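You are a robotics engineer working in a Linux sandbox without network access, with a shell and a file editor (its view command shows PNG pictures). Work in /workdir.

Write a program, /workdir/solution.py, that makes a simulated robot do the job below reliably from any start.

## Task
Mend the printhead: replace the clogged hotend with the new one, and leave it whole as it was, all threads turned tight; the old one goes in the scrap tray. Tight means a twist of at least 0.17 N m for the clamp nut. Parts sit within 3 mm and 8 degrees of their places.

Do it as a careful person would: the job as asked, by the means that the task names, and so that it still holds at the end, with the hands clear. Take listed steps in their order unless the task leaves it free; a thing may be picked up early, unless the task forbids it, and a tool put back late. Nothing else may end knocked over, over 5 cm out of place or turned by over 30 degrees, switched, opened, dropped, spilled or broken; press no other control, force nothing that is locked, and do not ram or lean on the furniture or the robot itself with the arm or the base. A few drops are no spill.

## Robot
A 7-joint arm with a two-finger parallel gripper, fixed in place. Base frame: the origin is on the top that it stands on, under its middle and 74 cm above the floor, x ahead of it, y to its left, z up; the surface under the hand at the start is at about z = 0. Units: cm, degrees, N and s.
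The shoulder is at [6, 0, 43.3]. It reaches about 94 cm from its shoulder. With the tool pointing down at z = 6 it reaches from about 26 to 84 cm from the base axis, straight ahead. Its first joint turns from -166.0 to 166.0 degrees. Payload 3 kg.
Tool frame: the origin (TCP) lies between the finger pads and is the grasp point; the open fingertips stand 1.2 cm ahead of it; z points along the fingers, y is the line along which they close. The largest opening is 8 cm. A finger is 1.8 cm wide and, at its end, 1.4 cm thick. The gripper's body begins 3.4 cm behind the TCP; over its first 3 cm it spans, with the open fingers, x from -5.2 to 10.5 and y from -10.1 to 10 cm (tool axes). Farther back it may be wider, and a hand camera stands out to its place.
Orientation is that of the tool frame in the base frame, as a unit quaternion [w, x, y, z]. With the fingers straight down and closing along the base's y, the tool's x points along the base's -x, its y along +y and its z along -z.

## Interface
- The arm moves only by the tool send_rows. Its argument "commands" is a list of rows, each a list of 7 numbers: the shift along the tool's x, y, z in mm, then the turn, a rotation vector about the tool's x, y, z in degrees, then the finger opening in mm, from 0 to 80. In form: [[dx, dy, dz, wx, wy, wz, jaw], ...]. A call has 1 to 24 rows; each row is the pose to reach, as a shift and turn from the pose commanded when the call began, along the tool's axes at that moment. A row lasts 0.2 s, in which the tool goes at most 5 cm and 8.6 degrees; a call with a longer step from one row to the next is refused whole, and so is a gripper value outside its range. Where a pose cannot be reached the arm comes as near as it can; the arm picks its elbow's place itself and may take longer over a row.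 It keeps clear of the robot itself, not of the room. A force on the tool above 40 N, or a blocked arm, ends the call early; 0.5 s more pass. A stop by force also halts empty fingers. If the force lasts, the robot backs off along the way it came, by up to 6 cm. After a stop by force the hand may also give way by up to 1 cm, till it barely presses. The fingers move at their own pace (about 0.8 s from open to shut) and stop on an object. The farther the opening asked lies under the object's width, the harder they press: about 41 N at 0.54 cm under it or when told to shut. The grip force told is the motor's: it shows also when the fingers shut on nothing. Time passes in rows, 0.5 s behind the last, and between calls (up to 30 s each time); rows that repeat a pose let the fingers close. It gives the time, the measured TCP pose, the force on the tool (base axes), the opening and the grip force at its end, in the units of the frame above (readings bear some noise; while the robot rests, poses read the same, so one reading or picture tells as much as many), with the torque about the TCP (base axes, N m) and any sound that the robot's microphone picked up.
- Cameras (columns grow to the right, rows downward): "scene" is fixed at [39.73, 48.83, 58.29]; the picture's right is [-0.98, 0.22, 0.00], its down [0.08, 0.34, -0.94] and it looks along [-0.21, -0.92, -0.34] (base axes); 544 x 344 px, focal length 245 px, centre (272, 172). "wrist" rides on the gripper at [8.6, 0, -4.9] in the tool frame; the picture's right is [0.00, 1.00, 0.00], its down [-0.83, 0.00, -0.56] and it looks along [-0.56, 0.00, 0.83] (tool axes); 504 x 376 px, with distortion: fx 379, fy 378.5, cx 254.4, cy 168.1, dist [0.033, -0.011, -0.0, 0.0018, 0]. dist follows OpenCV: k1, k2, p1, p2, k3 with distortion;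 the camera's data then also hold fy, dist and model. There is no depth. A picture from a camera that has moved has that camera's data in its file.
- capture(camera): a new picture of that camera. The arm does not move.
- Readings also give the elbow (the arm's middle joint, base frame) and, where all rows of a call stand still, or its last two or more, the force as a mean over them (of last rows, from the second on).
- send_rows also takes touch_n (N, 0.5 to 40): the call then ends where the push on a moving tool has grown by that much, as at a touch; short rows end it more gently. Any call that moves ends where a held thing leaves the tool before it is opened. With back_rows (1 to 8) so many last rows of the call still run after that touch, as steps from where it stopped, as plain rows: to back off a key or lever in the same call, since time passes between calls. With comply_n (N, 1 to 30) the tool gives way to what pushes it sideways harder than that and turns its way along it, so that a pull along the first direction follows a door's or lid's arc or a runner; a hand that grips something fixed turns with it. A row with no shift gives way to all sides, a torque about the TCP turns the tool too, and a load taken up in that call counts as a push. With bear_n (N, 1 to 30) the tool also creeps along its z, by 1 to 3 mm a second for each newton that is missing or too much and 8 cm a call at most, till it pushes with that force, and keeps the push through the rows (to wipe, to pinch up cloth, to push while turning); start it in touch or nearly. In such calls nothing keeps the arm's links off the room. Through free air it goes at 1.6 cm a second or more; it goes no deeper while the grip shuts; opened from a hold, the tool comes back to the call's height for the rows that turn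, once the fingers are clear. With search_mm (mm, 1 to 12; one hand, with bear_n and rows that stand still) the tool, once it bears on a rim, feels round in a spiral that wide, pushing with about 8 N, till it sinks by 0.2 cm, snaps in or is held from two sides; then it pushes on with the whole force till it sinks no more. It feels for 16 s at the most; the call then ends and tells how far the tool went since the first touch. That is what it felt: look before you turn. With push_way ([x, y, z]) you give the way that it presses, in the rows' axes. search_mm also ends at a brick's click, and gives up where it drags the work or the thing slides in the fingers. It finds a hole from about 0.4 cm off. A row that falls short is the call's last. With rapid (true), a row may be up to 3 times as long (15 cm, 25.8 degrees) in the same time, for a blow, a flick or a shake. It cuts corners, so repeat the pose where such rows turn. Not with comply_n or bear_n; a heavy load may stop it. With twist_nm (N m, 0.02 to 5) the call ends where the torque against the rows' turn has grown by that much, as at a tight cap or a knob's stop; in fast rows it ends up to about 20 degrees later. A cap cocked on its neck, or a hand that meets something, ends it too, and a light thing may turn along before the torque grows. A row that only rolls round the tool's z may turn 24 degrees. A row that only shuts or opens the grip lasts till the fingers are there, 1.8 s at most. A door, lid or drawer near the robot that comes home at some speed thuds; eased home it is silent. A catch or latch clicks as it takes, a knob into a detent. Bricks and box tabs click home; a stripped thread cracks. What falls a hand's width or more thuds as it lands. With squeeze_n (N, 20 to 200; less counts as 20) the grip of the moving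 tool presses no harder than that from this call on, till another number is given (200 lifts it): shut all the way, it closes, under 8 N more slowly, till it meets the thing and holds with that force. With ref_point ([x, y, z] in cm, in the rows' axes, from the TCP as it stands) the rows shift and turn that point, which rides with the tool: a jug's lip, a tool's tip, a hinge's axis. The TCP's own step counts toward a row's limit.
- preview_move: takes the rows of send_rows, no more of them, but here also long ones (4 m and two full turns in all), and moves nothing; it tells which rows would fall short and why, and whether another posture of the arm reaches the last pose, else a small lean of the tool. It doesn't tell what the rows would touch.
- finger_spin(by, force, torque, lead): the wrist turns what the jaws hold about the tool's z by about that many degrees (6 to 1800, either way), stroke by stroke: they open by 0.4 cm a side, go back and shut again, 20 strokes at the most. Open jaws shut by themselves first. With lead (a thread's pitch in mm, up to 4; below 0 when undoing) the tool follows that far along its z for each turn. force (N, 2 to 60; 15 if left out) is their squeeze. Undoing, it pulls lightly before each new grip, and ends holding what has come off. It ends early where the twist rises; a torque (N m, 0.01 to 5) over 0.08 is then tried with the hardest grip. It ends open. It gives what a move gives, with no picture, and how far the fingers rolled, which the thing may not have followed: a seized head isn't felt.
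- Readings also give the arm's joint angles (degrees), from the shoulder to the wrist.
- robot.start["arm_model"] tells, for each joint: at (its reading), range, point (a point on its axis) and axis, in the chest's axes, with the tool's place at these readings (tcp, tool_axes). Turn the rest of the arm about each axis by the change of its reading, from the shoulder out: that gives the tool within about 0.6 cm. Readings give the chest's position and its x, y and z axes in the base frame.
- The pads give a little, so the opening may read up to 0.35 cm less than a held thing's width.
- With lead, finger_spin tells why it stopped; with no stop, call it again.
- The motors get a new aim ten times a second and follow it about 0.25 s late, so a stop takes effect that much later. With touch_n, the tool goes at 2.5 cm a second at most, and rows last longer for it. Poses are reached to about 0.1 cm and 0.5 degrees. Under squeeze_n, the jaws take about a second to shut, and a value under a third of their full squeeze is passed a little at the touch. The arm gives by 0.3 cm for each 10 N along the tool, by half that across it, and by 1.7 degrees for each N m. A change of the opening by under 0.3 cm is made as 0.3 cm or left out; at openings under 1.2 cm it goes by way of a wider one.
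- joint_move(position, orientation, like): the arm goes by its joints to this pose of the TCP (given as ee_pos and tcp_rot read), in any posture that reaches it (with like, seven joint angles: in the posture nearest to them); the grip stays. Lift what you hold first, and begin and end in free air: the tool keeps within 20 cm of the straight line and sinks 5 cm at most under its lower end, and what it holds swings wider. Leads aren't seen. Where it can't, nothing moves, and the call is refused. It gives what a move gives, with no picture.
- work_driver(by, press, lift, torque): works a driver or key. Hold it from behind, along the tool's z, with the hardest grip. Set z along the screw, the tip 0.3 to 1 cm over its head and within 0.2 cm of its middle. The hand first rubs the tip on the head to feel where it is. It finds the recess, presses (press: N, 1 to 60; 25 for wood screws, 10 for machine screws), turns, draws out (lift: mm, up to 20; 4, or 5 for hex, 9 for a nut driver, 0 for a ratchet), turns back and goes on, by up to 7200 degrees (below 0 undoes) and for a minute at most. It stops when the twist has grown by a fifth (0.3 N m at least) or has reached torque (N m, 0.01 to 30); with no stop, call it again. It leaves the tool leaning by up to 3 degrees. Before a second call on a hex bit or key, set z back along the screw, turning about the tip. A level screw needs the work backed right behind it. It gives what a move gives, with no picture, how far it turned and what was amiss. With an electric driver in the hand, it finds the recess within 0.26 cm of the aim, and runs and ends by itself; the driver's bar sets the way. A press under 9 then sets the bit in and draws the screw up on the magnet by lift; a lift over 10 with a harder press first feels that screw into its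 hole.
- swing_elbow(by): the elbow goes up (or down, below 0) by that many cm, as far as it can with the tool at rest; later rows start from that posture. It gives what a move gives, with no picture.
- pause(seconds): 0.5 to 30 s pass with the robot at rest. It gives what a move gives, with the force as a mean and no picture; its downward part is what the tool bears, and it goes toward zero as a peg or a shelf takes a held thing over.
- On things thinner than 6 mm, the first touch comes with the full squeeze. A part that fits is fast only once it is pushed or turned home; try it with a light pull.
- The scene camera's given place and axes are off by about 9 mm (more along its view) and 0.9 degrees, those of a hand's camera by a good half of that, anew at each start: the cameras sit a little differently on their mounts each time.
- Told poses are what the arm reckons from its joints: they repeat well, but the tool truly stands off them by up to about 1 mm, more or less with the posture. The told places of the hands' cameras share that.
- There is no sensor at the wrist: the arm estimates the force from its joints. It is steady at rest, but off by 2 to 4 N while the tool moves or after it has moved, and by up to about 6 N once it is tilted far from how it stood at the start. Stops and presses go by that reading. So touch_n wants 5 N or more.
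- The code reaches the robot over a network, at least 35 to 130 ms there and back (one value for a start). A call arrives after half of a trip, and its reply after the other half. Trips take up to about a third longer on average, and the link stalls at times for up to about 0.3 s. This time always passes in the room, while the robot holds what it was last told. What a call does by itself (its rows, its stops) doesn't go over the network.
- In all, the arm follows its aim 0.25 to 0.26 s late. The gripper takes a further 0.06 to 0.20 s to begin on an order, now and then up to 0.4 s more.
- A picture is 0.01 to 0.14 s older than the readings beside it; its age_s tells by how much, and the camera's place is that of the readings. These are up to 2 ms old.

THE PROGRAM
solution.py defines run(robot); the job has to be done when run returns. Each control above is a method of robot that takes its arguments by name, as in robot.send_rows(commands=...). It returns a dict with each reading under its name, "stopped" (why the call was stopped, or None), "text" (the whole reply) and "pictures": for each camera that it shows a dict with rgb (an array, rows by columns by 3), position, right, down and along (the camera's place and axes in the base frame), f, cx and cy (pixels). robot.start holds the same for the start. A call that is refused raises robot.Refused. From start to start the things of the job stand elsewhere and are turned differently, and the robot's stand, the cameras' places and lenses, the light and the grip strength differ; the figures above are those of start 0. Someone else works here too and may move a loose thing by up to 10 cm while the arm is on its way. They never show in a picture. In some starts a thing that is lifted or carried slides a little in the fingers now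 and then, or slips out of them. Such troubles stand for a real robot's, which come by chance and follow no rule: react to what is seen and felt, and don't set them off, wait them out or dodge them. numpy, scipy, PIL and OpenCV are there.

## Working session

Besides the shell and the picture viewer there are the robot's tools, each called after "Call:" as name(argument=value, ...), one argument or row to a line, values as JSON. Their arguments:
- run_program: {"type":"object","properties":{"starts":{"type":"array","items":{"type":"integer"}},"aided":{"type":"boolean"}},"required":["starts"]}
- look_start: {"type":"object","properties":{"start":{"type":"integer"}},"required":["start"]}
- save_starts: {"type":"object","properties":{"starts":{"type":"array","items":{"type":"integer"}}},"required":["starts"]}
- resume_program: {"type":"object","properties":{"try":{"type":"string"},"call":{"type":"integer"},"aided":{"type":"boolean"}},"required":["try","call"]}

Start 0 reads:
t: 0.0
ee_pos: [20.3, -40.95, 34.12]
tcp_rot: [0.0, 0.0, 1.0, 0.0]
contact_force: [0.0, 0.0, 0.0]
moment: [0.0, 0.0, 0.0]
opening: 8.0
finger_force: 0.1
joint angles: [-70.4, -12.1, -0.3, 146.7, -0.1, 45.4, -70.7]
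elbow: [6.41, -1.39, 75.89]
chest position: [-0.02, 0.02, 43.31]
chest axes: [[1.0, -0.0004, 0.0], [0.0004, 1.0, 0.0], [0.0, 0.0, 1.0]]
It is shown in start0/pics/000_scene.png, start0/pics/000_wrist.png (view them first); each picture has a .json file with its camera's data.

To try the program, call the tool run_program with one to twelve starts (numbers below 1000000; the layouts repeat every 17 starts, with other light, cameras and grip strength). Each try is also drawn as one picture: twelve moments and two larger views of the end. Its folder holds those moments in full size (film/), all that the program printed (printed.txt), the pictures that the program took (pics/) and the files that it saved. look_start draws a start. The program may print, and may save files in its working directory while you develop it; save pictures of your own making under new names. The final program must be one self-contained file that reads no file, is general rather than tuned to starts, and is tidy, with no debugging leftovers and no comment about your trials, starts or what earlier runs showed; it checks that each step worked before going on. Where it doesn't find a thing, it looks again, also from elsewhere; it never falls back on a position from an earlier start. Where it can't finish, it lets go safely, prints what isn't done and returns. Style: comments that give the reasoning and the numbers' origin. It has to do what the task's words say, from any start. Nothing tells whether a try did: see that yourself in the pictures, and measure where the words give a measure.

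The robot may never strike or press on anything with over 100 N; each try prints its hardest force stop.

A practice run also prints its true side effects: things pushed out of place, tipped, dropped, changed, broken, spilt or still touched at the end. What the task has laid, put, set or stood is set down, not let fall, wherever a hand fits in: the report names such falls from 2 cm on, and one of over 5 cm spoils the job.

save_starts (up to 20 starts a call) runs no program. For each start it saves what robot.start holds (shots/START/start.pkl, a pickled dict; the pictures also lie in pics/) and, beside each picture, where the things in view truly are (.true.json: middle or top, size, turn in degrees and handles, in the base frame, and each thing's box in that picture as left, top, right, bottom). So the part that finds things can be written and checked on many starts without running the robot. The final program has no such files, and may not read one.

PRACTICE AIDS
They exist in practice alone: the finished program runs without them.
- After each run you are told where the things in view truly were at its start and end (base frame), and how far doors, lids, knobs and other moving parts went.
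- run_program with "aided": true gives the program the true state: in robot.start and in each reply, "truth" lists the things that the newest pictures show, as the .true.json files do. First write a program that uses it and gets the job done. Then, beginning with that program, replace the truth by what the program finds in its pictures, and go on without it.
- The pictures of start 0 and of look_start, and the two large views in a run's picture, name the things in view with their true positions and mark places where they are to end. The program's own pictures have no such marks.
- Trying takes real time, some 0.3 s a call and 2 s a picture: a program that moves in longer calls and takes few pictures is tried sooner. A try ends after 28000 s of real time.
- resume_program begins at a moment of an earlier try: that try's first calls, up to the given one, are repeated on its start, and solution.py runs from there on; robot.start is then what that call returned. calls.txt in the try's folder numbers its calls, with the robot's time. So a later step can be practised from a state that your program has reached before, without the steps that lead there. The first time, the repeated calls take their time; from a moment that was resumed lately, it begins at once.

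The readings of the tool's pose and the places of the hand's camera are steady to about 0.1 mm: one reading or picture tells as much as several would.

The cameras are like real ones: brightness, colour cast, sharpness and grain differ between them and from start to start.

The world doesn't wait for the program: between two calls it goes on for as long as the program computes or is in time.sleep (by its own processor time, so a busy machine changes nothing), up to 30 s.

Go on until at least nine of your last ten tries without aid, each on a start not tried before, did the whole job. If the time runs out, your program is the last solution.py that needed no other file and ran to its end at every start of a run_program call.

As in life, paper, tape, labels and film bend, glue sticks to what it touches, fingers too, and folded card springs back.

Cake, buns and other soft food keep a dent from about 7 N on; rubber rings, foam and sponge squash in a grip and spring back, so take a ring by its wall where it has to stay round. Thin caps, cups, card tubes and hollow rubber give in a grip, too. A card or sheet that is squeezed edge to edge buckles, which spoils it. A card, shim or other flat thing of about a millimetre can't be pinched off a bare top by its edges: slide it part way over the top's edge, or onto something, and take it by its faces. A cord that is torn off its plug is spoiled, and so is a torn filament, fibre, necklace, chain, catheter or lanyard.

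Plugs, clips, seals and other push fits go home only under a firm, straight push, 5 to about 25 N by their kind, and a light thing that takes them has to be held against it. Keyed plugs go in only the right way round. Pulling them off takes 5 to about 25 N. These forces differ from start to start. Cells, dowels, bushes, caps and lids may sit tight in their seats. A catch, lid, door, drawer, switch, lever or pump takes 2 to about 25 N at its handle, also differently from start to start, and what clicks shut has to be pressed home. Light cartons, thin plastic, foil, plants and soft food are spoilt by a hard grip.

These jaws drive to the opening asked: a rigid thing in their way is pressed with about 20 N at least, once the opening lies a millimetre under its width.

```bash
cd /workdir; ls -laR . | head -50; cat start0/pics/*.json; nproc; python3 -c "import cv2, scipy, numpy; print(cv2.__version__, scipy.__version__, numpy.__version__)"
```

```text
.:
total 16
drwxr-xr-x  4 agent agent 4096 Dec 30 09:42 .
drwxr-xr-x 22 root  root  4096 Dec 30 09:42 ..
drwxr-xr-x  2 agent agent 4096 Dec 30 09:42 pics
drwxr-xr-x  3 agent agent 4096 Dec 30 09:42 start0

./pics:
total 8
drwxr-xr-x 2 agent agent 4096 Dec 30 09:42 .
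drwxr-xr-x 4 agent agent 4096 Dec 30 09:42 ..

./start0:
total 12
drwxr-xr-x 3 agent agent 4096 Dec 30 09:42 .
drwxr-xr-x 4 agent agent 4096 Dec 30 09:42 ..
drwxr-xr-x 2 agent agent 4096 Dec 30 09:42 pics

./start0/pics:
total 564
drwxr-xr-x 2 agent agent   4096 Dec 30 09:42 .
drwxr-xr-x 3 agent agent   4096 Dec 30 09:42 ..
-rw-r--r-- 1 agent agent    195 Jan  1  1970 000_scene.json
-rw-r--r-- 1 agent agent 276010 Jan  1  1970 000_scene.png
-rw-r--r-- 1 agent agent    266 Jan  1  1970 000_wrist.json
-rw-r--r-- 1 agent agent 279286 Jan  1  1970 000_wrist.png
{"position": [39.73, 48.83, 58.29], "right": [-0.9755, 0.2198, 0.0], "down": [0.0755, 0.3352, -0.9391], "along": [-0.2065, -0.9161, -0.3436], "f": 245.1, "cx": 272.0, "cy": 172.0, "age_s": 0.032}{"position": [11.66, -40.8, 38.99], "right": [0.0001, 1.0, 0.0018], "down": [0.8272, -0.0011, 0.5619], "along": [0.5619, 0.0015, -0.8272], "f": 379.0, "cx": 254.4, "cy": 168.1, "fy": 378.5, "dist": [0.033, -0.011, -0.0, 0.0018, 0], "model": "radial", "age_s": 0.048}2
4.12.0 1.16.1 2.3.5
```

View /workdir/start0/pics/000_scene.png

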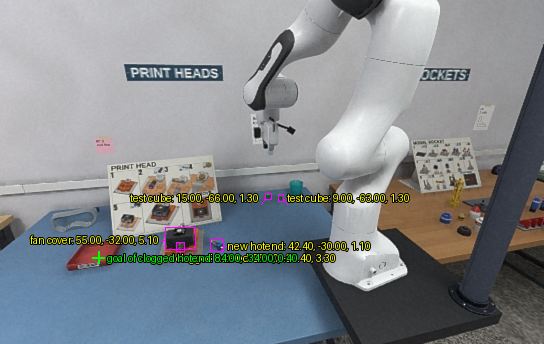

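View /workdir/start0/pics/000_wrist.png

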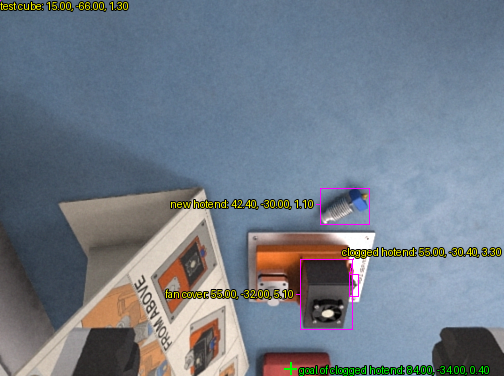

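Call:
save_starts(
  starts=[0,1,2,3,4,5,6,7,8,9,10,11,12,13,14,15,16],
)

```text
shots/0: start.pkl, pics/000_scene.true.json, pics/000_wrist.true.json
shots/1: start.pkl, pics/000_scene.true.json, pics/000_wrist.true.json
shots/2: start.pkl, pics/000_scene.true.json, pics/000_wrist.true.json
shots/3: start.pkl, pics/000_scene.true.json, pics/000_wrist.true.json
shots/4: start.pkl, pics/000_scene.true.json, pics/000_wrist.true.json
shots/5: start.pkl, pics/000_scene.true.json, pics/000_wrist.true.json
shots/6: start.pkl, pics/000_scene.true.json, pics/000_wrist.true.json
shots/7: start.pkl, pics/000_scene.true.json, pics/000_wrist.true.json
shots/8: start.pkl, pics/000_scene.true.json, pics/000_wrist.true.json
shots/9: start.pkl, pics/000_scene.true.json, pics/000_wrist.true.json
shots/10: start.pkl, pics/000_scene.true.json, pics/000_wrist.true.json
shots/11: start.pkl, pics/000_scene.true.json, pics/000_wrist.true.json
shots/12: start.pkl, pics/000_scene.true.json, pics/000_wrist.true.json
shots/13: start.pkl, pics/000_scene.true.json, pics/000_wrist.true.json
shots/14: start.pkl, pics/000_scene.true.json, pics/000_wrist.true.json
shots/15: start.pkl, pics/000_scene.true.json, pics/000_wrist.true.json
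shots/16: start.pkl, pics/000_scene.true.json, pics/000_wrist.true.json
```

Call:
look_start(
  start=1,
)

```text
t: 0.0
ee_pos: [44.85, 18.45, 27.87]
tcp_rot: [0.0, 0.002, 1.0, 0.001]
contact_force: [0.0, 0.0, 0.0]
moment: [0.0, -0.01, 0.0]
opening: 8.0
finger_force: 0.0
joint angles: [21.8, -4.8, 3.7, 150.2, 0.6, 34.6, 25.1]
elbow: [10.99, 2.62, 75.5]
chest position: [-0.03, -0.02, 43.31]
chest axes: [[1.0, -0.0002, 0.0], [0.0002, 1.0, 0.0], [0.0, 0.0, 1.0]]
pictures: runs/002_start1/pics/000_scene.png, runs/002_start1/pics/000_wrist.png
```

```bash
cd /workdir; ls -R shots/0 runs; cat shots/0/pics/000_scene.true.json; echo; cat shots/0/pics/000_wrist.true.json; echo; python3 -c "
import pickle
d=pickle.load(open('shots/0/start.pkl','rb'))
for k,v in d.items():
    if k=='pictures':
        for c,p in v.items(): print(c,{a:(b.shape if a=='rgb' else b) for a,b in p.items()})
    else: print(k,':',v)
"
```

```text
runs:
002_start1

runs/002_start1:
pics

runs/002_start1/pics:
000_scene.json
000_scene.png
000_wrist.json
000_wrist.png

shots/0:
pics
start.pkl

shots/0/pics:
000_scene.json
000_scene.png
000_scene.true.json
000_wrist.json
000_wrist.png
000_wrist.true.json
{"time_s": 0.0, "things": [{"name": "new hotend", "centre": [42.4, -30.0, 1.1], "size": [2.2, 2.2, 6.7], "yaw": -142.0, "tilt": 90, "foot_top_z": [0.0, 2.2], "box": [210, 239, 223, 251]}, {"name": "fan cover", "centre": [55.0, -32.0, 5.1], "size": [9.2, 5.6, 5.8], "yaw": 180.0, "tilt": 0, "foot_top_z": [2.2, 8.0], "box": [165, 227, 195, 249]}, {"name": "clogged hotend", "centre": [55.0, -30.4, 3.3], "size": [2.2, 2.2, 6.7], "yaw": 180.0, "tilt": 90, "foot_top_z": [2.2, 4.4], "box": [176, 242, 184, 251]}, {"name": "scrap tray", "top": [84.0, -34.0, 0.4], "size": [11.6, 10.6], "yaw": 180.0}, {"name": "test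 cube", "centre": [9.0, -63.0, 1.3], "size": [2.5, 2.5, 2.5], "yaw": -115.0, "tilt": 0, "foot_top_z": [0.0, 2.5], "box": [278, 194, 283, 201]}, {"name": "test cube", "centre": [15.0, -66.0, 1.3], "size": [2.5, 2.5, 2.5], "yaw": -160.0, "tilt": 0, "foot_top_z": [0.0, 2.5], "box": [265, 193, 271, 199]}]}
{"time_s": 0.0, "things": [{"name": "new hotend", "centre": [42.4, -30.0, 1.1], "size": [2.2, 2.2, 6.7], "yaw": -142.0, "tilt": 90, "foot_top_z": [0.0, 2.2], "box": [320, 188, 369, 224]}, {"name": "fan cover", "centre": [55.0, -32.0, 5.1], "size": [9.2, 5.6, 5.8], "yaw": 180.0, "tilt": 0, "foot_top_z": [2.2, 8.0], "box": [300, 259, 352, 329]}, {"name": "clogged hotend", "centre": [55.0, -30.4, 3.3], "size": [2.2, 2.2, 6.7], "yaw": 180.0, "tilt": 90, "foot_top_z": [2.2, 4.4], "box": [349, 274, 358, 296]}, {"name": "scrap tray", "top": [84.0, -34.0, 0.4], "size": [11.6, 10.6], "yaw": 180.0}, {"name": "test cube", "centre": [9.0, -63.0, 1.3], "size": [2.5, 2.5, 2.5], "yaw": -115.0, "tilt": 0, "foot_top_z": [0.0, 2.5]}, {"name": "test cube", "centre": [15.0, -66.0, 1.3], "size": [2.5, 2.5, 2.5], "yaw": -160.0, "tilt": 0, "foot_top_z": [0.0, 2.5], "box": [-29, -43, 2, -13]}]}
stopped : None
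text : t: 0.0
ee_pos: [20.3, -40.95, 34.12]
tcp_rot: [0.0, 0.0, 1.0, 0.0]
contact_force: [0.0, 0.0, 0.0]
moment: [0.0, 0.0, 0.0]
opening: 8.0
finger_force: 0.1
joint angles: [-70.4, -12.1, -0.3, 146.7, -0.1, 45.4, -70.7]
elbow: [6.41, -1.39, 75.89]
chest position: [-0.02, 0.02, 43.31]
chest axes: [[1.0, -0.0004, 0.0], [0.0004, 1.0, 0.0], [0.0, 0.0, 1.0]]
t : 0.0
ee_pos : [20.3, -40.95, 34.12]
tcp_rot : [0.0, 0.0, 1.0, 0.0]
contact_force : [0.0, 0.0, 0.0]
moment : [0.0, 0.0, 0.0]
opening : 8.0
finger_force : 0.1
joint angles : [-70.4, -12.1, -0.3, 146.7, -0.1, 45.4, -70.7]
elbow : [6.41, -1.39, 75.89]
chest position : [-0.02, 0.02, 43.31]
chest axes : [[1.0, -0.0004, 0.0], [0.0004, 1.0, 0.0], [0.0, 0.0, 1.0]]
scene {'position': array([39.73, 48.83, 58.29]), 'right': array([-0.9755,  0.2198,  0.    ]), 'down': array([ 0.0755,  0.3352, -0.9391]), 'along': array([-0.2065, -0.9161, -0.3436]), 'f': 245.1, 'cx': 272.0, 'cy': 172.0, 'age_s': 0.032, 'rgb': (344, 544, 3)}
wrist {'position': array([ 11.66, -40.8 ,  38.99]), 'right': array([1.0e-04, 1.0e+00, 1.8e-03]), 'down': array([ 0.8272, -0.0011,  0.5619]), 'along': array([ 0.5619,  0.0015, -0.8272]), 'f': 379.0, 'cx': 254.4, 'cy': 168.1, 'fy': 378.5, 'dist': array([ 0.033 , -0.011 , -0.    ,  0.0018,  0.    ]), 'model': 'radial', 'age_s': 0.048, 'rgb': (376, 504, 3)}
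arm_model : {'at': [-70.38, -12.09, -0.34, 146.71, -0.13, 45.4, -70.68], 'range': [[-164.0, 164.0], [-99.0, 99.0], [-164.0, 164.0], [6.0, 174.0], [-164.0, 164.0], [-33.0, 179.0], [-209.0, 119.0]], 'point': [[6.0, 0.0, 0.0], [6.0, 0.0, 0.0], [3.78, 6.23, 30.9], [6.44, -1.38, 32.63], [17.41, -32.64, 11.53], [17.41, -32.64, 11.53], [20.32, -40.94, 0.82]], 'axis': [[0.0, 0.0, 1.0], [0.9419, 0.3358, 0.0], [-0.0703, 0.1972, 0.9778], [0.9439, 0.3304, 0.0012], [0.2359, -0.6714, -0.7025], [0.9433, 0.3319, -0.0004], [-0.0005, 0.0002, -1.0]], 'slides': [False, False, False, False, False, False, False], 'tcp': [20.32, -40.94, -9.18], 'tool_axes': [[-1.0, -0.001, 0.0005], [-0.001, 1.0, 0.0002], [-0.0005, 0.0002, -1.0]]}
```

View /workdir/runs/002_start1/pics/000_scene.png

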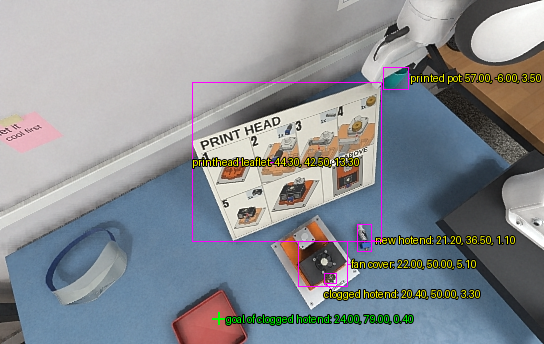

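View /workdir/runs/002_start1/pics/000_wrist.png

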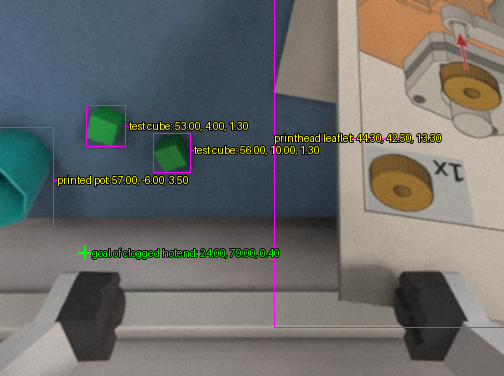

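```bash
cd /workdir; python3 -c "
import pickle,json,numpy as np
for s in range(17):
    d=pickle.load(open(f'shots/{s}/start.pkl','rb'))
    print('==',s,d['ee_pos'],d['tcp_rot'],d['joint angles'],'scene',d['pictures']['scene']['position'],d['pictures']['scene']['f'],d['pictures']['scene']['rgb'].shape, d['pictures']['wrist']['f'], d['pictures']['wrist']['rgb'].shape)
    seen={}
    for c in ['scene','wrist']:
        for t in json.load(open(f'shots/{s}/pics/000_{c}.true.json'))['things']:
            seen[(t['name'],tuple(t.get('centre',t.get('top'))))]=t
    for k,t in seen.items(): print('   ',k,t['size'],t['yaw'],t.get('tilt'),t.get('foot_top_z'), [x for x in t if x not in ('name','centre','size','yaw','tilt','foot_top_z','box','top')])
from PIL import Image
for c,(w,h) in (('scene',(544,344)),('wrist',(504,376))):
  for part in range(2):
    M=Image.new('RGB',(w*3,h*3))
    for i in range(9):
        s=part*9+i
        if s<17: M.paste(Image.fromarray(pickle.load(open(f'shots/{s}/start.pkl','rb'))['pictures'][c]['rgb']),((i%3)*w,(i//3)*h))
    M.save(f'pics/all_{c}_{part}.png')
"
```

```text
== 0 [20.3, -40.95, 34.12] [0.0, 0.0, 1.0, 0.0] [-70.4, -12.1, -0.3, 146.7, -0.1, 45.4, -70.7] scene [39.73 48.83 58.29] 245.1 (344, 544, 3) 379.0 (376, 504, 3)
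    ('new hotend', (42.4, -30.0, 1.1)) [2.2, 2.2, 6.7] -142.0 90 [0.0, 2.2] []
    ('fan cover', (55.0, -32.0, 5.1)) [9.2, 5.6, 5.8] 180.0 0 [2.2, 8.0] []
    ('clogged hotend', (55.0, -30.4, 3.3)) [2.2, 2.2, 6.7] 180.0 90 [2.2, 4.4] []
    ('scrap tray', (84.0, -34.0, 0.4)) [11.6, 10.6] 180.0 None None []
    ('test cube', (9.0, -63.0, 1.3)) [2.5, 2.5, 2.5] -115.0 0 [0.0, 2.5] []
    ('test cube', (15.0, -66.0, 1.3)) [2.5, 2.5, 2.5] -160.0 0 [0.0, 2.5] []
== 1 [44.85, 18.45, 27.87] [0.0, 0.002, 1.0, 0.001] [21.8, -4.8, 3.7, 150.2, 0.6, 34.6, 25.1] scene [22.42 64.73 73.55] 272.8 (344, 544, 3) 379.0 (376, 504, 3)
    ('new hotend', (21.2, 36.5, 1.1)) [2.2, 2.2, 6.7] -114.0 90 [0.0, 2.2] []
    ('fan cover', (22.0, 50.0, 5.1)) [9.2, 5.6, 5.8] -90.0 0 [2.2, 8.0] []
    ('clogged hotend', (20.4, 50.0, 3.3)) [2.2, 2.2, 6.7] -90.0 90 [2.2, 4.4] []
    ('scrap tray', (24.0, 79.0, 0.4)) [11.6, 10.6] -90.0 None None []
    ('test cube', (56.0, 10.0, 1.3)) [2.5, 2.5, 2.5] -70.0 0 [0.0, 2.5] []
    ('test cube', (53.0, 4.0, 1.3)) [2.5, 2.5, 2.5] -25.0 0 [0.0, 2.5] []
    ('printhead leaflet', (44.3, 42.5, 13.3)) [42.0, 19.3, 26.5] -100.0 0 [0.0, 26.5] []
    ('printed pot', (57.0, -6.0, 3.5)) [8.0, 8.0, 7.0] -90.0 0 [0.0, 7.0] []
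== 2 [24.75, 47.29, 30.59] [0.0, 0.0, 1.0, -0.001] [66.9, 3.7, 1.5, 134.3, -0.2, 42.1, 68.5] scene [40.08 49.62 73.51] 271.1 (344, 544, 3) 379.0 (376, 504, 3)
    ('new hotend', (25.3, 31.4, 1.1)) [2.2, 2.2, 6.7] -117.0 90 [0.0, 2.2] []
    ('fan cover', (40.3, 37.5, 5.1)) [9.2, 5.6, 5.8] -135.0 0 [2.2, 8.0] []
    ('clogged hotend', (39.1, 38.7, 3.3)) [2.2, 2.2, 6.7] -135.0 90 [2.2, 4.4] []
    ('scrap tray', (62.2, 56.6, 0.4)) [11.6, 10.6] -135.0 None None []
== 3 [46.52, -13.5, 29.6] [0.004, -0.002, 1.0, 0.001] [24.3, -10.6, -44.0, 150.1, -11.6, 37.8, -10.2] scene [ 5.89 64.49 57.95] 235.0 (344, 544, 3) 379.0 (376, 504, 3)
    ('new hotend', (50.1, 10.0, 1.1)) [2.2, 2.2, 6.7] -108.0 90 [0.0, 2.2] []
    ('fan cover', (61.5, 16.3, 5.1)) [9.2, 5.6, 5.8] -135.0 0 [2.2, 8.0] []
    ('clogged hotend', (60.3, 17.4, 3.3)) [2.2, 2.2, 6.7] -135.0 90 [2.2, 4.4] []
    ('scrap tray', (83.4, 35.4, 0.4)) [11.6, 10.6] -135.0 None None []
    ('printhead leaflet', (73.3, -10.5, 13.3)) [42.0, 19.3, 26.5] -137.0 0 [0.0, 26.5] []
    ('test cube', (57.3, -36.1, 1.3)) [2.5, 2.5, 2.5] -115.0 0 [0.0, 2.5] []
    ('test cube', (50.9, -38.2, 1.3)) [2.5, 2.5, 2.5] -70.0 0 [0.0, 2.5] []
    ('printed pot', (46.7, -48.1, 3.5)) [8.0, 8.0, 7.0] -135.0 0 [0.0, 7.0] []
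== 4 [0.93, 44.08, 30.92] [0.0, 0.0, 1.0, 0.0] [58.5, -8.5, 38.6, 146.5, 8.2, 40.5, 90.6] scene [21.42 50.07 57.59] 215.3 (344, 544, 3) 379.0 (376, 504, 3)
    ('new hotend', (21.7, 36.8, 1.1)) [2.2, 2.2, 6.7] -59.0 90 [0.0, 2.2] []
    ('fan cover', (27.0, 50.0, 5.1)) [9.2, 5.6, 5.8] -90.0 0 [2.2, 8.0] []
    ('clogged hotend', (25.4, 50.0, 3.3)) [2.2, 2.2, 6.7] -90.0 90 [2.2, 4.4] []
    ('scrap tray', (29.0, 79.0, 0.4)) [11.6, 10.6] -90.0 None None []
== 5 [47.06, 5.87, 32.52] [0.0, 0.0, 1.0, 0.001] [5.9, -13.5, 2.3, 151.0, 0.9, 42.5, 7.5] scene [ 6.06 64.64 58.11] 246.0 (344, 544, 3) 379.0 (376, 504, 3)
    ('new hotend', (44.7, 3.7, 1.1)) [2.2, 2.2, 6.7] -161.0 90 [0.0, 2.2] []
    ('fan cover', (54.4, 16.3, 5.1)) [9.2, 5.6, 5.8] -135.0 0 [2.2, 8.0] []
    ('clogged hotend', (53.3, 17.4, 3.3)) [2.2, 2.2, 6.7] -135.0 90 [2.2, 4.4] []
    ('scrap tray', (76.4, 35.4, 0.4)) [11.6, 10.6] -135.0 None None []
    ('printhead leaflet', (73.5, -4.3, 13.3)) [42.0, 19.3, 26.5] -126.0 0 [0.0, 26.5] []
== 6 [47.43, 10.18, 33.61] [0.0, 0.0, 1.0, 0.0] [12.0, -12.7, 1.8, 148.3, 0.6, 44.5, 13.4] scene [ 22.73 -49.56  73.77] 220.4 (344, 544, 3) 379.0 (376, 504, 3)
    ('new hotend', (37.2, 5.8, 1.1)) [2.2, 2.2, 6.7] -117.0 90 [0.0, 2.2] []
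    ('fan cover', (54.4, 16.3, 5.1)) [9.2, 5.6, 5.8] -135.0 0 [2.2, 8.0] []
    ('clogged hotend', (53.3, 17.4, 3.3)) [2.2, 2.2, 6.7] -135.0 90 [2.2, 4.4] []
    ('scrap tray', (76.4, 35.4, 0.4)) [11.6, 10.6] -135.0 None None []
    ('printhead leaflet', (65.6, -3.8, 13.3)) [42.0, 19.3, 26.5] -140.0 0 [0.0, 26.5] []
== 7 [38.32, 29.75, 26.46] [0.0, 0.001, 1.0, 0.0] [42.2, -1.3, 0.4, 148.8, 0.0, 32.6, 42.7] scene [ 22.14 -48.78  74.35] 205.5 (344, 544, 3) 379.0 (376, 504, 3)
    ('new hotend', (43.7, 12.0, 1.1)) [2.2, 2.2, 6.7] -122.0 90 [0.0, 2.2] []
    ('fan cover', (58.0, 19.8, 5.1)) [9.2, 5.6, 5.8] -135.0 0 [2.2, 8.0] []
    ('clogged hotend', (56.8, 21.0, 3.3)) [2.2, 2.2, 6.7] -135.0 90 [2.2, 4.4] []
    ('scrap tray', (79.9, 38.9, 0.4)) [11.6, 10.6] -135.0 None None []
== 8 [38.76, -22.15, 34.1] [0.001, 0.0, 1.0, -0.001] [-33.7, -18.9, -0.4, 153.5, -0.2, 45.3, -33.9] scene [21.46 64.06 58.05] 188.0 (344, 544, 3) 379.0 (376, 504, 3)
    ('new hotend', (28.2, -31.0, 1.1)) [2.2, 2.2, 6.7] 155.0 90 [0.0, 2.2] []
    ('fan cover', (50.0, -22.0, 5.1)) [9.2, 5.6, 5.8] 180.0 0 [2.2, 8.0] []
    ('clogged hotend', (50.0, -20.4, 3.3)) [2.2, 2.2, 6.7] 180.0 90 [2.2, 4.4] []
    ('scrap tray', (79.0, -24.0, 0.4)) [11.6, 10.6] 180.0 None None []
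    ('printhead leaflet', (54.6, -48.9, 13.3)) [42.0, 19.3, 26.5] -172.0 0 [0.0, 26.5] []
== 9 [50.8, 8.39, 36.74] [0.0, 0.0, 1.0, 0.0] [7.7, -10.9, 2.9, 141.1, 0.7, 49.9, 10.0] scene [ 5.56 64.14 57.95] 252.2 (344, 544, 3) 379.0 (376, 504, 3)
    ('new hotend', (35.0, -9.3, 1.1)) [2.2, 2.2, 6.7] -163.0 90 [0.0, 2.2] []
    ('fan cover', (47.4, 9.2, 5.1)) [9.2, 5.6, 5.8] -135.0 0 [2.2, 8.0] []
    ('clogged hotend', (46.2, 10.4, 3.3)) [2.2, 2.2, 6.7] -135.0 90 [2.2, 4.4] []
    ('scrap tray', (69.3, 28.3, 0.4)) [11.6, 10.6] -135.0 None None []
    ('printhead leaflet', (58.7, -12.8, 13.3)) [42.0, 19.3, 26.5] -130.0 0 [0.0, 26.5] []
== 10 [52.49, -5.71, 34.5] [0.0, 0.0, 1.0, 0.0] [17.4, -7.3, -24.3, 140.2, -4.1, 46.7, -3.9] scene [ 21.76 -49.18  73.78] 255.4 (344, 544, 3) 379.0 (376, 504, 3)
    ('new hotend', (28.4, 4.9, 1.1)) [2.2, 2.2, 6.7] -155.0 90 [0.0, 2.2] []
    ('fan cover', (47.4, 9.2, 5.1)) [9.2, 5.6, 5.8] -135.0 0 [2.2, 8.0] []
    ('scrap tray', (69.3, 28.3, 0.4)) [11.6, 10.6] -135.0 None None []
    ('printhead leaflet', (62.9, -6.8, 13.3)) [42.0, 19.3, 26.5] -138.0 0 [0.0, 26.5] []
== 11 [4.74, -48.5, 34.41] [0.0, 0.0, 1.0, 0.0] [-91.2, -3.9, -0.3, 137.1, 0.0, 46.8, -91.4] scene [39.13 64.22 58.22] 223.1 (344, 544, 3) 379.0 (376, 504, 3)
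    ('new hotend', (11.2, -30.4, 1.1)) [2.2, 2.2, 6.7] 172.0 90 [0.0, 2.2] []
    ('fan cover', (16.3, -47.4, 5.1)) [9.2, 5.6, 5.8] 135.0 0 [2.2, 8.0] []
    ('clogged hotend', (17.4, -46.2, 3.3)) [2.2, 2.2, 6.7] 135.0 90 [2.2, 4.4] []
    ('scrap tray', (35.4, -69.3, 0.4)) [11.6, 10.6] 135.0 None None []
    ('printhead leaflet', (-2.0, -74.3, 13.3)) [42.0, 19.3, 26.5] 134.0 0 [0.0, 26.5] []
== 12 [32.82, -34.7, 35.92] [0.0, 0.0, 1.0, 0.0] [-52.3, -13.1, 0.0, 144.7, 0.1, 48.4, -52.3] scene [  5.58 -50.13  73.59] 229.4 (344, 544, 3) 379.0 (376, 504, 3)
    ('new hotend', (3.2, -33.1, 1.1)) [2.2, 2.2, 6.7] 125.0 90 [0.0, 2.2] []
    ('fan cover', (9.2, -47.4, 5.1)) [9.2, 5.6, 5.8] 135.0 0 [2.2, 8.0] []
    ('clogged hotend', (10.4, -46.2, 3.3)) [2.2, 2.2, 6.7] 135.0 90 [2.2, 4.4] []
    ('scrap tray', (28.3, -69.3, 0.4)) [11.6, 10.6] 135.0 None None []
== 13 [47.75, 8.34, 28.04] [-0.001, 0.0, 1.0, 0.0] [8.6, -5.7, 2.8, 150.8, 0.5, 34.9, 11.0] scene [40.23 64.53 73.56] 236.4 (344, 544, 3) 379.0 (376, 504, 3)
    ('new hotend', (35.8, 24.2, 1.1)) [2.2, 2.2, 6.7] -80.0 90 [0.0, 2.2] []
    ('fan cover', (32.0, 45.0, 5.1)) [9.2, 5.6, 5.8] -90.0 0 [2.2, 8.0] []
    ('clogged hotend', (30.4, 45.0, 3.3)) [2.2, 2.2, 6.7] -90.0 90 [2.2, 4.4] []
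    ('scrap tray', (34.0, 74.0, 0.4)) [11.6, 10.6] -90.0 None None []
    ('test cube', (63.0, -1.0, 1.3)) [2.5, 2.5, 2.5] -25.0 0 [0.0, 2.5] []
    ('test cube', (66.0, 5.0, 1.3)) [2.5, 2.5, 2.5] -70.0 0 [0.0, 2.5] []
    ('printed pot', (67.0, -11.0, 3.5)) [8.0, 8.0, 7.0] -90.0 0 [0.0, 7.0] []
== 14 [16.62, 53.01, 30.31] [0.0, -0.001, 1.0, 0.0] [77.8, 8.7, 0.9, 128.0, -0.3, 43.3, 78.8] scene [39.33 65.03 57.64] 245.7 (344, 544, 3) 379.0 (376, 504, 3)
    ('new hotend', (17.1, 42.3, 1.1)) [2.2, 2.2, 6.7] -56.0 90 [0.0, 2.2] []
    ('fan cover', (32.0, 50.0, 5.1)) [9.2, 5.6, 5.8] -90.0 0 [2.2, 8.0] []
    ('clogged hotend', (30.4, 50.0, 3.3)) [2.2, 2.2, 6.7] -90.0 90 [2.2, 4.4] []
    ('scrap tray', (34.0, 79.0, 0.4)) [11.6, 10.6] -90.0 None None []
    ('scrap tray', (34.0, 79.0, 1.3)) [13.0, 12.0, 2.5] -90.0 0 [0.0, 2.5] []
== 15 [39.9, -35.7, 34.55] [-0.001, -0.001, 1.0, 0.0] [-45.4, -2.9, -1.0, 135.7, -0.2, 47.3, -46.4] scene [ 5.68 49.14 58.07] 261.8 (344, 544, 3) 379.0 (376, 504, 3)
    ('new hotend', (22.4, -22.8, 1.1)) [2.2, 2.2, 6.7] 166.0 90 [0.0, 2.2] []
    ('fan cover', (40.0, -27.0, 5.1)) [9.2, 5.6, 5.8] 180.0 0 [2.2, 8.0] []
    ('clogged hotend', (40.0, -25.4, 3.3)) [2.2, 2.2, 6.7] 180.0 90 [2.2, 4.4] []
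    ('scrap tray', (69.0, -29.0, 0.4)) [11.6, 10.6] 180.0 None None []
    ('printhead leaflet', (44.9, -56.9, 13.3)) [42.0, 19.3, 26.5] 173.0 0 [0.0, 26.5] []
== 16 [41.48, 12.73, 28.64] [0.0, -0.001, 1.0, 0.0] [18.5, -14.6, 1.3, 159.4, 0.6, 35.2, 19.3] scene [  5.38 -48.83  58.37] 254.8 (344, 544, 3) 379.0 (376, 504, 3)
    ('new hotend', (49.5, 9.4, 1.1)) [2.2, 2.2, 6.7] -159.0 90 [0.0, 2.2] []
    ('fan cover', (61.5, 16.3, 5.1)) [9.2, 5.6, 5.8] -135.0 0 [2.2, 8.0] []
    ('clogged hotend', (60.3, 17.4, 3.3)) [2.2, 2.2, 6.7] -135.0 90 [2.2, 4.4] []
    ('scrap tray', (83.4, 35.4, 0.4)) [11.6, 10.6] -135.0 None None []
```

View /workdir/pics/all_scene_0.png

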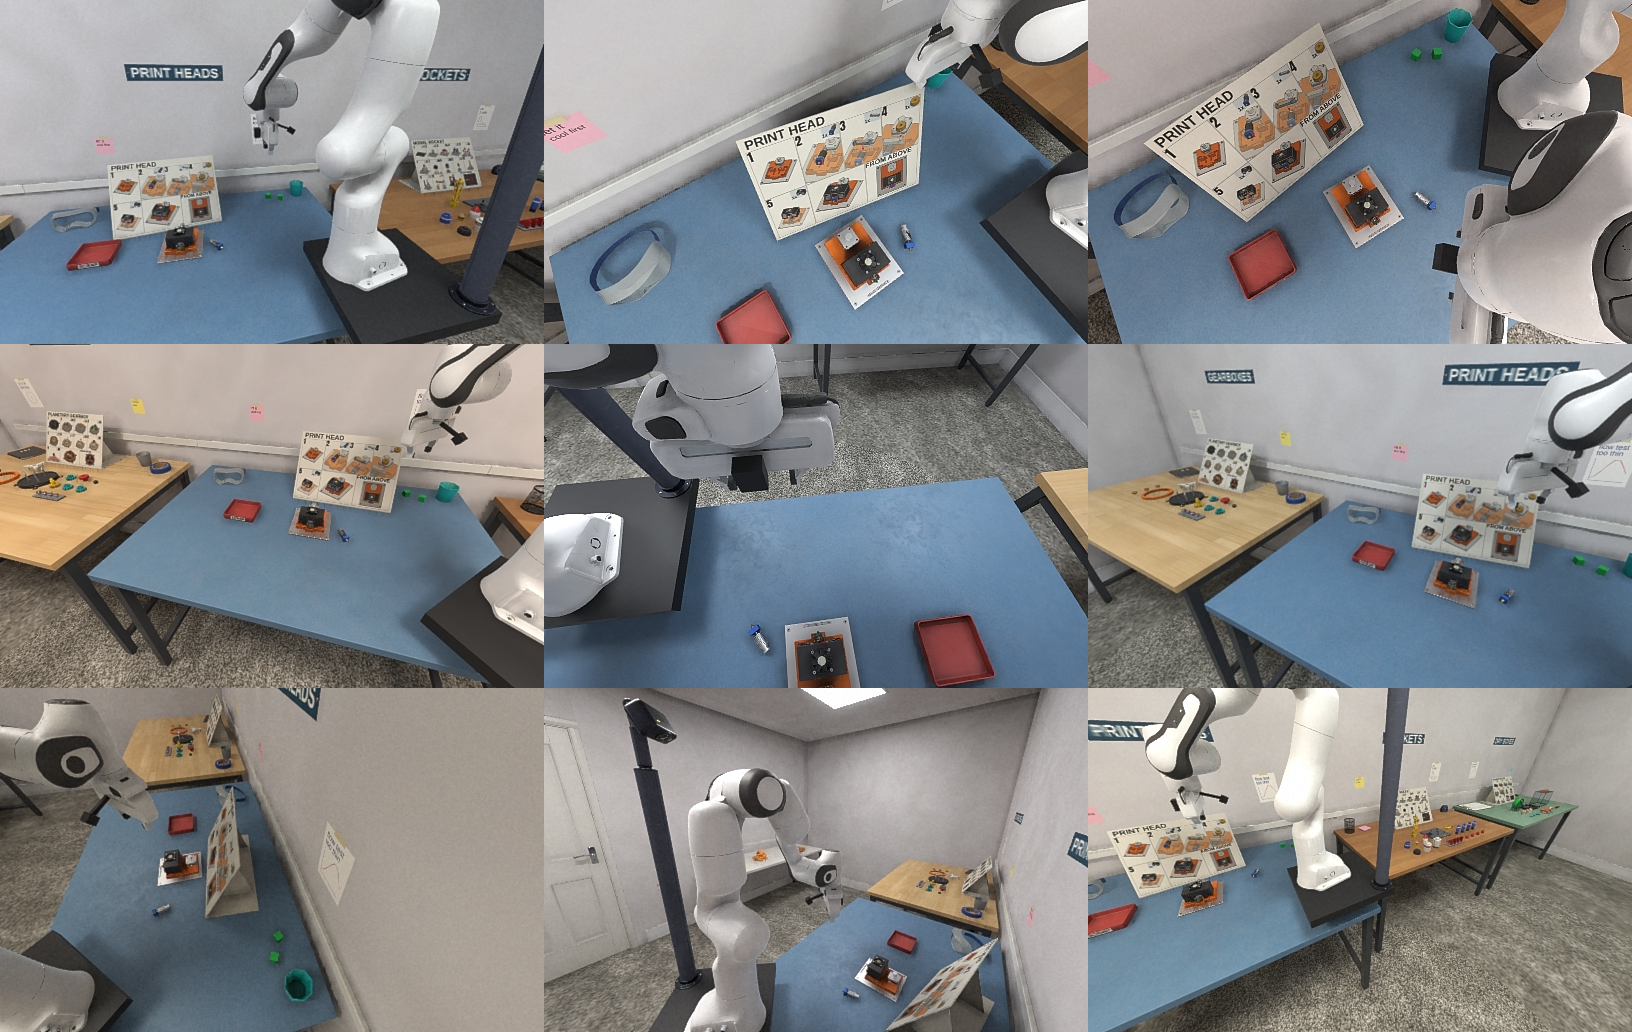

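View /workdir/pics/all_scene_1.png

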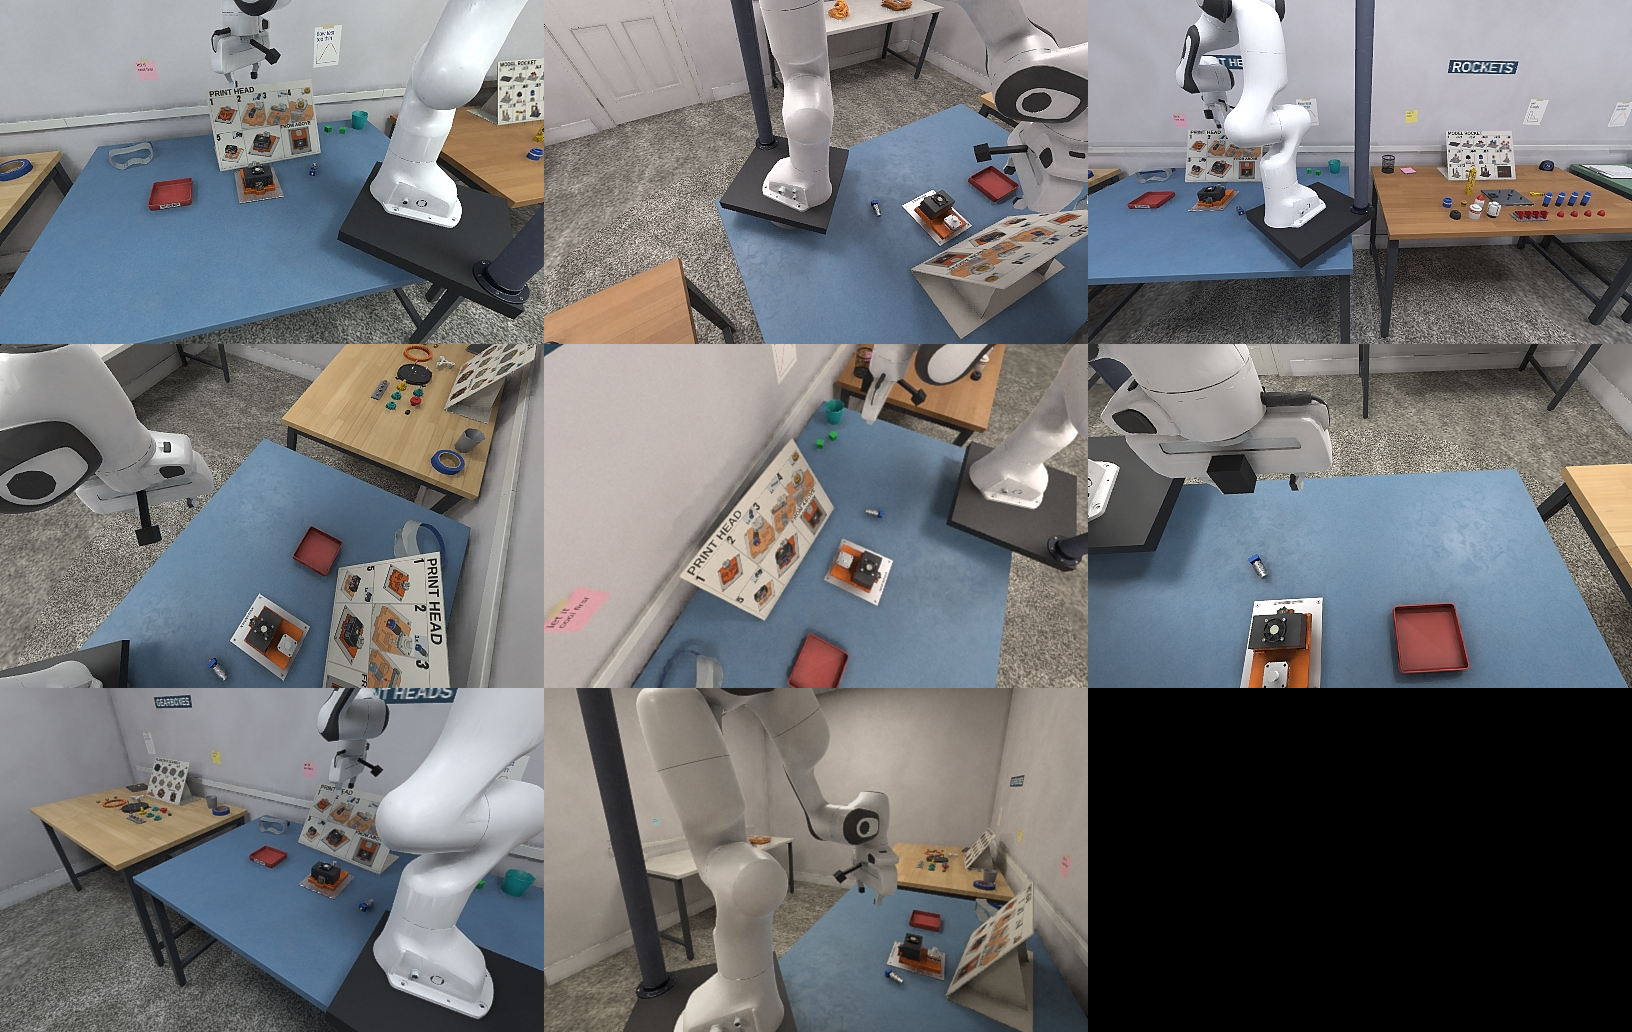

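```bash
mkdir -p /workdir/dev; cd /workdir/dev; cat > lib0.py <<'EOF'
import numpy as np, cv2, pickle
from scipy.spatial.transform import Rotation as Rot

def unit(v):
    v=np.asarray(v,float); return v/np.linalg.norm(v)
def quat2R(q): return Rot.from_quat([q[1],q[2],q[3],q[0]]).as_matrix()
def Rz(d): return Rot.from_euler('z',d,degrees=True).as_matrix()
def down(yaw):
    """tool pointing down, tool x at this heading"""
    x=Rz(yaw)@[1,0,0]; z=np.array([0,0,-1.]); return np.column_stack([x,np.cross(z,x),z])
CAM=np.array([8.6,0,-4.9]); CR=np.array([0,1.,0]); CA=unit([-0.5619,0,0.8272]); CD=np.cross(CA,CR)
def cam_pose(eye,target,dn):
    a=unit(np.asarray(target,float)-eye); r=unit(np.cross(dn,a)); d=np.cross(a,r)
    R=np.column_stack([r,d,a])@np.column_stack([CR,CD,CA]).T
    return np.asarray(eye)-R@CAM,R

class Arm:
    def __init__(s,robot):
        s.r=robot; s.last=robot.start
        s.p=np.array(robot.start['ee_pos'],float); s.R=quat2R(robot.start['tcp_rot']); s.jaw=robot.start['opening']*10
        s.shots=[]
    def note(s,o,resync=False):
        s.last=o
        if o['stopped'] or resync:
            s.p=np.array(o['ee_pos'],float); s.R=quat2R(o['tcp_rot'])
        return o
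    def rows(s,p,R,step=4.0,turn=8.0,jaw=None):
        d=s.R.T@(np.asarray(p)-s.p)*10; w=Rot.from_matrix(s.R.T@R).as_rotvec(degrees=True)
        n=int(max(1,np.ceil(np.linalg.norm(d)/10/step),np.ceil(np.linalg.norm(w)/turn)))
        j=s.jaw if jaw is None else jaw
        return [[float(v) for v in (*(d*k/n),*(w*k/n),j)] for k in range(1,n+1)]
    def move(s,p=None,R=None,jaw=None,step=4.0,turn=8.0,hold=0,**kw):
        p=s.p.copy() if p is None else np.asarray(p,float); R=s.R.copy() if R is None else R
        if jaw is not None: s.jaw=jaw
        while True:
            rows=s.rows(p,R,step,turn)
            part=rows[:24-hold]; done=len(part)==len(rows)
            if done: part=part+[part[-1]]*hold
            o=s.r.send_rows(commands=part,**kw)
            l=np.array(part[-1]); s.p=s.p+s.R@l[:3]/10; s.R=s.R@Rot.from_rotvec(l[3:6],degrees=True).as_matrix()
            s.note(o)
            if done or o['stopped']: return o
    def grip(s,jaw,**kw):
        s.jaw=jaw
        return s.note(s.r.send_rows(commands=[[0,0,0,0,0,0,jaw]],**kw))
    def shot(s,name='',cam='wrist'):
        o=s.r.capture(camera=cam); p=dict(o['pictures'][cam]); p['name']=name; p['ee_pos']=o.get('ee_pos'); p['tcp_rot']=o.get('tcp_rot'); p['truth']=o.get('truth')
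        s.shots.append(p); pickle.dump(s.shots,open('shots.pkl','wb')); return p
def show(tag,o):
    print('--',tag,'|',o['text'].replace('\n',' ; ')[:900])
def thing(o,name):
    for t in o['truth']:
        if t['name']==name: return t
EOF
cat > e1.py <<'EOF'
def run(robot):
    a=Arm(robot)
    print(robot.start['truth'])
    C=np.array([47.4,9.2,0]); H=Rz(-135)
    L=np.array([58.7,-12.8,13.3]); HL=Rz(-130)
    # look down at the head, camera on the -y (front) side
    def look(eye,tg,dn,name):
        p,R=cam_pose(eye,tg,dn); o=a.move(p,R,hold=1); show(name,o); a.shot(name)
    a.move(C+H@[0,-5,32],down(-135-90))
    look(L+HL@[0,-42,18],L+HL@[0,0,0],[0,0,-1.],'leaf')
    for x in (-12,0,12):
        look(L+HL@[x,-19,17],L+HL@[x,2,5.],[0,0,-1.],'leaf')
    for x in (12,0,-12):
        look(L+HL@[x,-24,12],L+HL@[x,-4,-3.],[0,0,-1.],'leaf')
EOF
cat > e1.py <<'EOF'
def run(robot):
    a=Arm(robot)
    print(robot.start['truth'])
    C=np.array([47.4,9.2,0]); H=Rz(-135)
    L=np.array([58.7,-12.8,13.3]); HL=Rz(-130)
    o=a.move(C+H@[0,-5,32],down(-135-90)); show('a',o); a.shot('a')
    print(o.keys(), o['pictures'].keys())
    o=a.move(C+H@[0,-3,20],down(-135-90)); show('a',o); a.shot('a')
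    o=a.move(C+H@[0,-3,13],down(-135-90)); show('a',o); a.shot('a')
    o=a.move(C+H@[0,-10,32],down(-135-90)); 
    Rl=HL@down(-90)@Rot.from_euler('y',-15,degrees=True).as_matrix()
    for x in (-12,0,12):
        o=a.move(L+HL@[x,-14,10],Rl); show('l',o); a.shot('l')
    for x in (12,0,-12):
        o=a.move(L+HL@[x,-18,2],Rl); show('l',o); a.shot('l')
    o=a.move(C+H@[0,-10,32],down(-135-90)); 
EOF
cat lib0.py e1.py > ../solution.py
```

```text
(no output)
```

Call:
run_program(
  starts=[9],
  aided=true,
)

```text
start 9: the program ran to its end; ended at 18 s after 20 calls; force stops 0; side effects: none; picture: runs/003_start9/film.png
truly, at the start (base frame, cm): new hotend middle [35.0, -9.3, 1.1], turned -163.0 degrees; fan cover middle [47.4, 9.2, 5.1], turned -135.0 degrees; clogged hotend middle [46.2, 10.4, 3.3], turned -135.0 degrees; scrap tray top [69.3, 28.3, 0.4], turned -135.0 degrees; printhead leaflet middle [58.7, -12.8, 13.3], turned -130.0 degrees
truly, at the end (base frame, cm): new hotend middle [35.0, -9.3, 1.1], turned -163.0 degrees; fan cover middle [47.4, 9.2, 5.1], turned -135.0 degrees; clogged hotend middle [46.2, 10.4, 3.3], turned -135.0 degrees; scrap tray top [69.3, 28.3, 0.4], turned -135.0 degrees; printhead leaflet middle [58.7, -12.8, 13.3], turned -130.0 degrees; scrap tray middle [69.3, 28.3, 1.3], turned -135.0 degrees
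ening: 8.0 ; finger_force: 0.1 ; joint angles: [-3.8, 10.2, 8.8, 142.2, -36.2, 20.7, 77.9] ; elbow: [19.7, 0.41, 73.01] ; joints allow a turn about the tool's z of: [40.0, -310.0] ; chest position: [0.01, -0.0, 43.31] ; chest axes: [[1.0, 0.0, 0.0], [0.0, 1.0, 0.0], [0.0, 0.0, 1.0]]
-- l | t: 9.2 ; ee_pos: [47.99, -3.79, 23.33] ; tcp_rot: [0.124, 0.339, 0.932, -0.043] ; contact_force: [-1.5, -1.4, -1.7] ; moment: [0.34, -0.18, 0.06] ; opening: 8.0 ; finger_force: 0.0 ; joint angles: [-11.0, 0.2, 2.0, 157.5, -39.6, 11.8, 69.1] ; elbow: [14.3, -1.3, 74.9] ; joints allow a turn about the tool's z of: [50.0, -270.0] ; chest position: [0.01, -0.0, 43.31] ; chest axes: [[1.0, 0.0, 0.0], [0.0, 1.0, 0.0], [0.0, 0.0, 1.0]]
-- l | t: 10.6 ; ee_pos: [40.27, -13.02, 23.31] ; tcp_rot: [0.124, 0.339, 0.932, -0.043] ; contact_force: [-1.6, 0.6, 0.8] ; moment: [0.17, -0.12, -0.07] ; opening: 8.0 ; finger_force: 0.0 ; joint angles: [-20.0, -6.6, -8.9, 167.8, -43.6, 5.3, 54.1] ; elbow: [9.79, -2.71, 75.61] ; joints allow a turn about the tool's z of: [150.0, -280.0] ; chest position: [0.01, -0.0, 43.31] ; chest axes: [[1.0, 0.0, 0.0], [0.0, 1.0, 0.0], [0.0, 0.0, 1.0]]
-- l | t: 12.5 ; ee_pos: [37.21, -10.4, 15.31] ; tcp_rot: [0.122, 0.34, 0.931, -0.044] ; contact_force: [-1.0, -0.3, 0.2] ; moment: [0.23, -0.1, 0.11] ; opening: 8.0 ; finger_force: 0.1 ; joint angles: [-72.7, 15.1, 39.8, 158.0, -113.5, 11.9, 117.5] ; elbow: [15.28, -12.09, 72.2] ; joints allow a turn about the tool's z of: [0.0, -360.0] ; chest position: [0.01, -0.0, 43.31] ; chest axes: [[1.0, 0.0, 0.0], [0.0, 1.0, 0.0], [0.0, 0.0, 1.0]]
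-- l | t: 14.5 ; ee_pos: [44.93, -1.29, 15.33] ; tcp_rot: [0.122, 0.34, 0.932, -0.044] ; contact_force: [-0.2, 0.0, -2.0] ; moment: [0.12, -0.05, 0.01] ; opening: 8.0 ; finger_force: 0.1 ; joint angles: [-58.4, 21.6, 46.2, 151.6, -93.6, 21.4, 115.0] ; elbow: [20.0, -11.3, 70.59] ; joints allow a turn about the tool's z of: [0.0, -320.0] ; chest position: [0.01, -0.0, 43.31] ; chest axes: [[1.0, 0.0, 0.0], [0.0, 1.0, 0.0], [0.0, 0.0, 1.0]]
-- l | t: 15.8 ; ee_pos: [52.58, 7.95, 15.34] ; tcp_rot: [0.121, 0.34, 0.932, -0.045] ; contact_force: [0.2, -0.8, 0.1] ; moment: [0.37, -0.08, -0.02] ; opening: 8.0 ; finger_force: 0.1 ; joint angles: [-45.3, 33.1, 50.0, 138.5, -82.3, 34.1, 113.9] ; elbow: [25.78, -11.01, 66.89] ; joints allow a turn about the tool's z of: [0.0, -320.0] ; chest position: [0.01, -0.0, 43.31] ; chest axes: [[1.0, 0.0, 0.0], [0.0, 1.0, 0.0], [0.0, 0.0, 1.0]]
```

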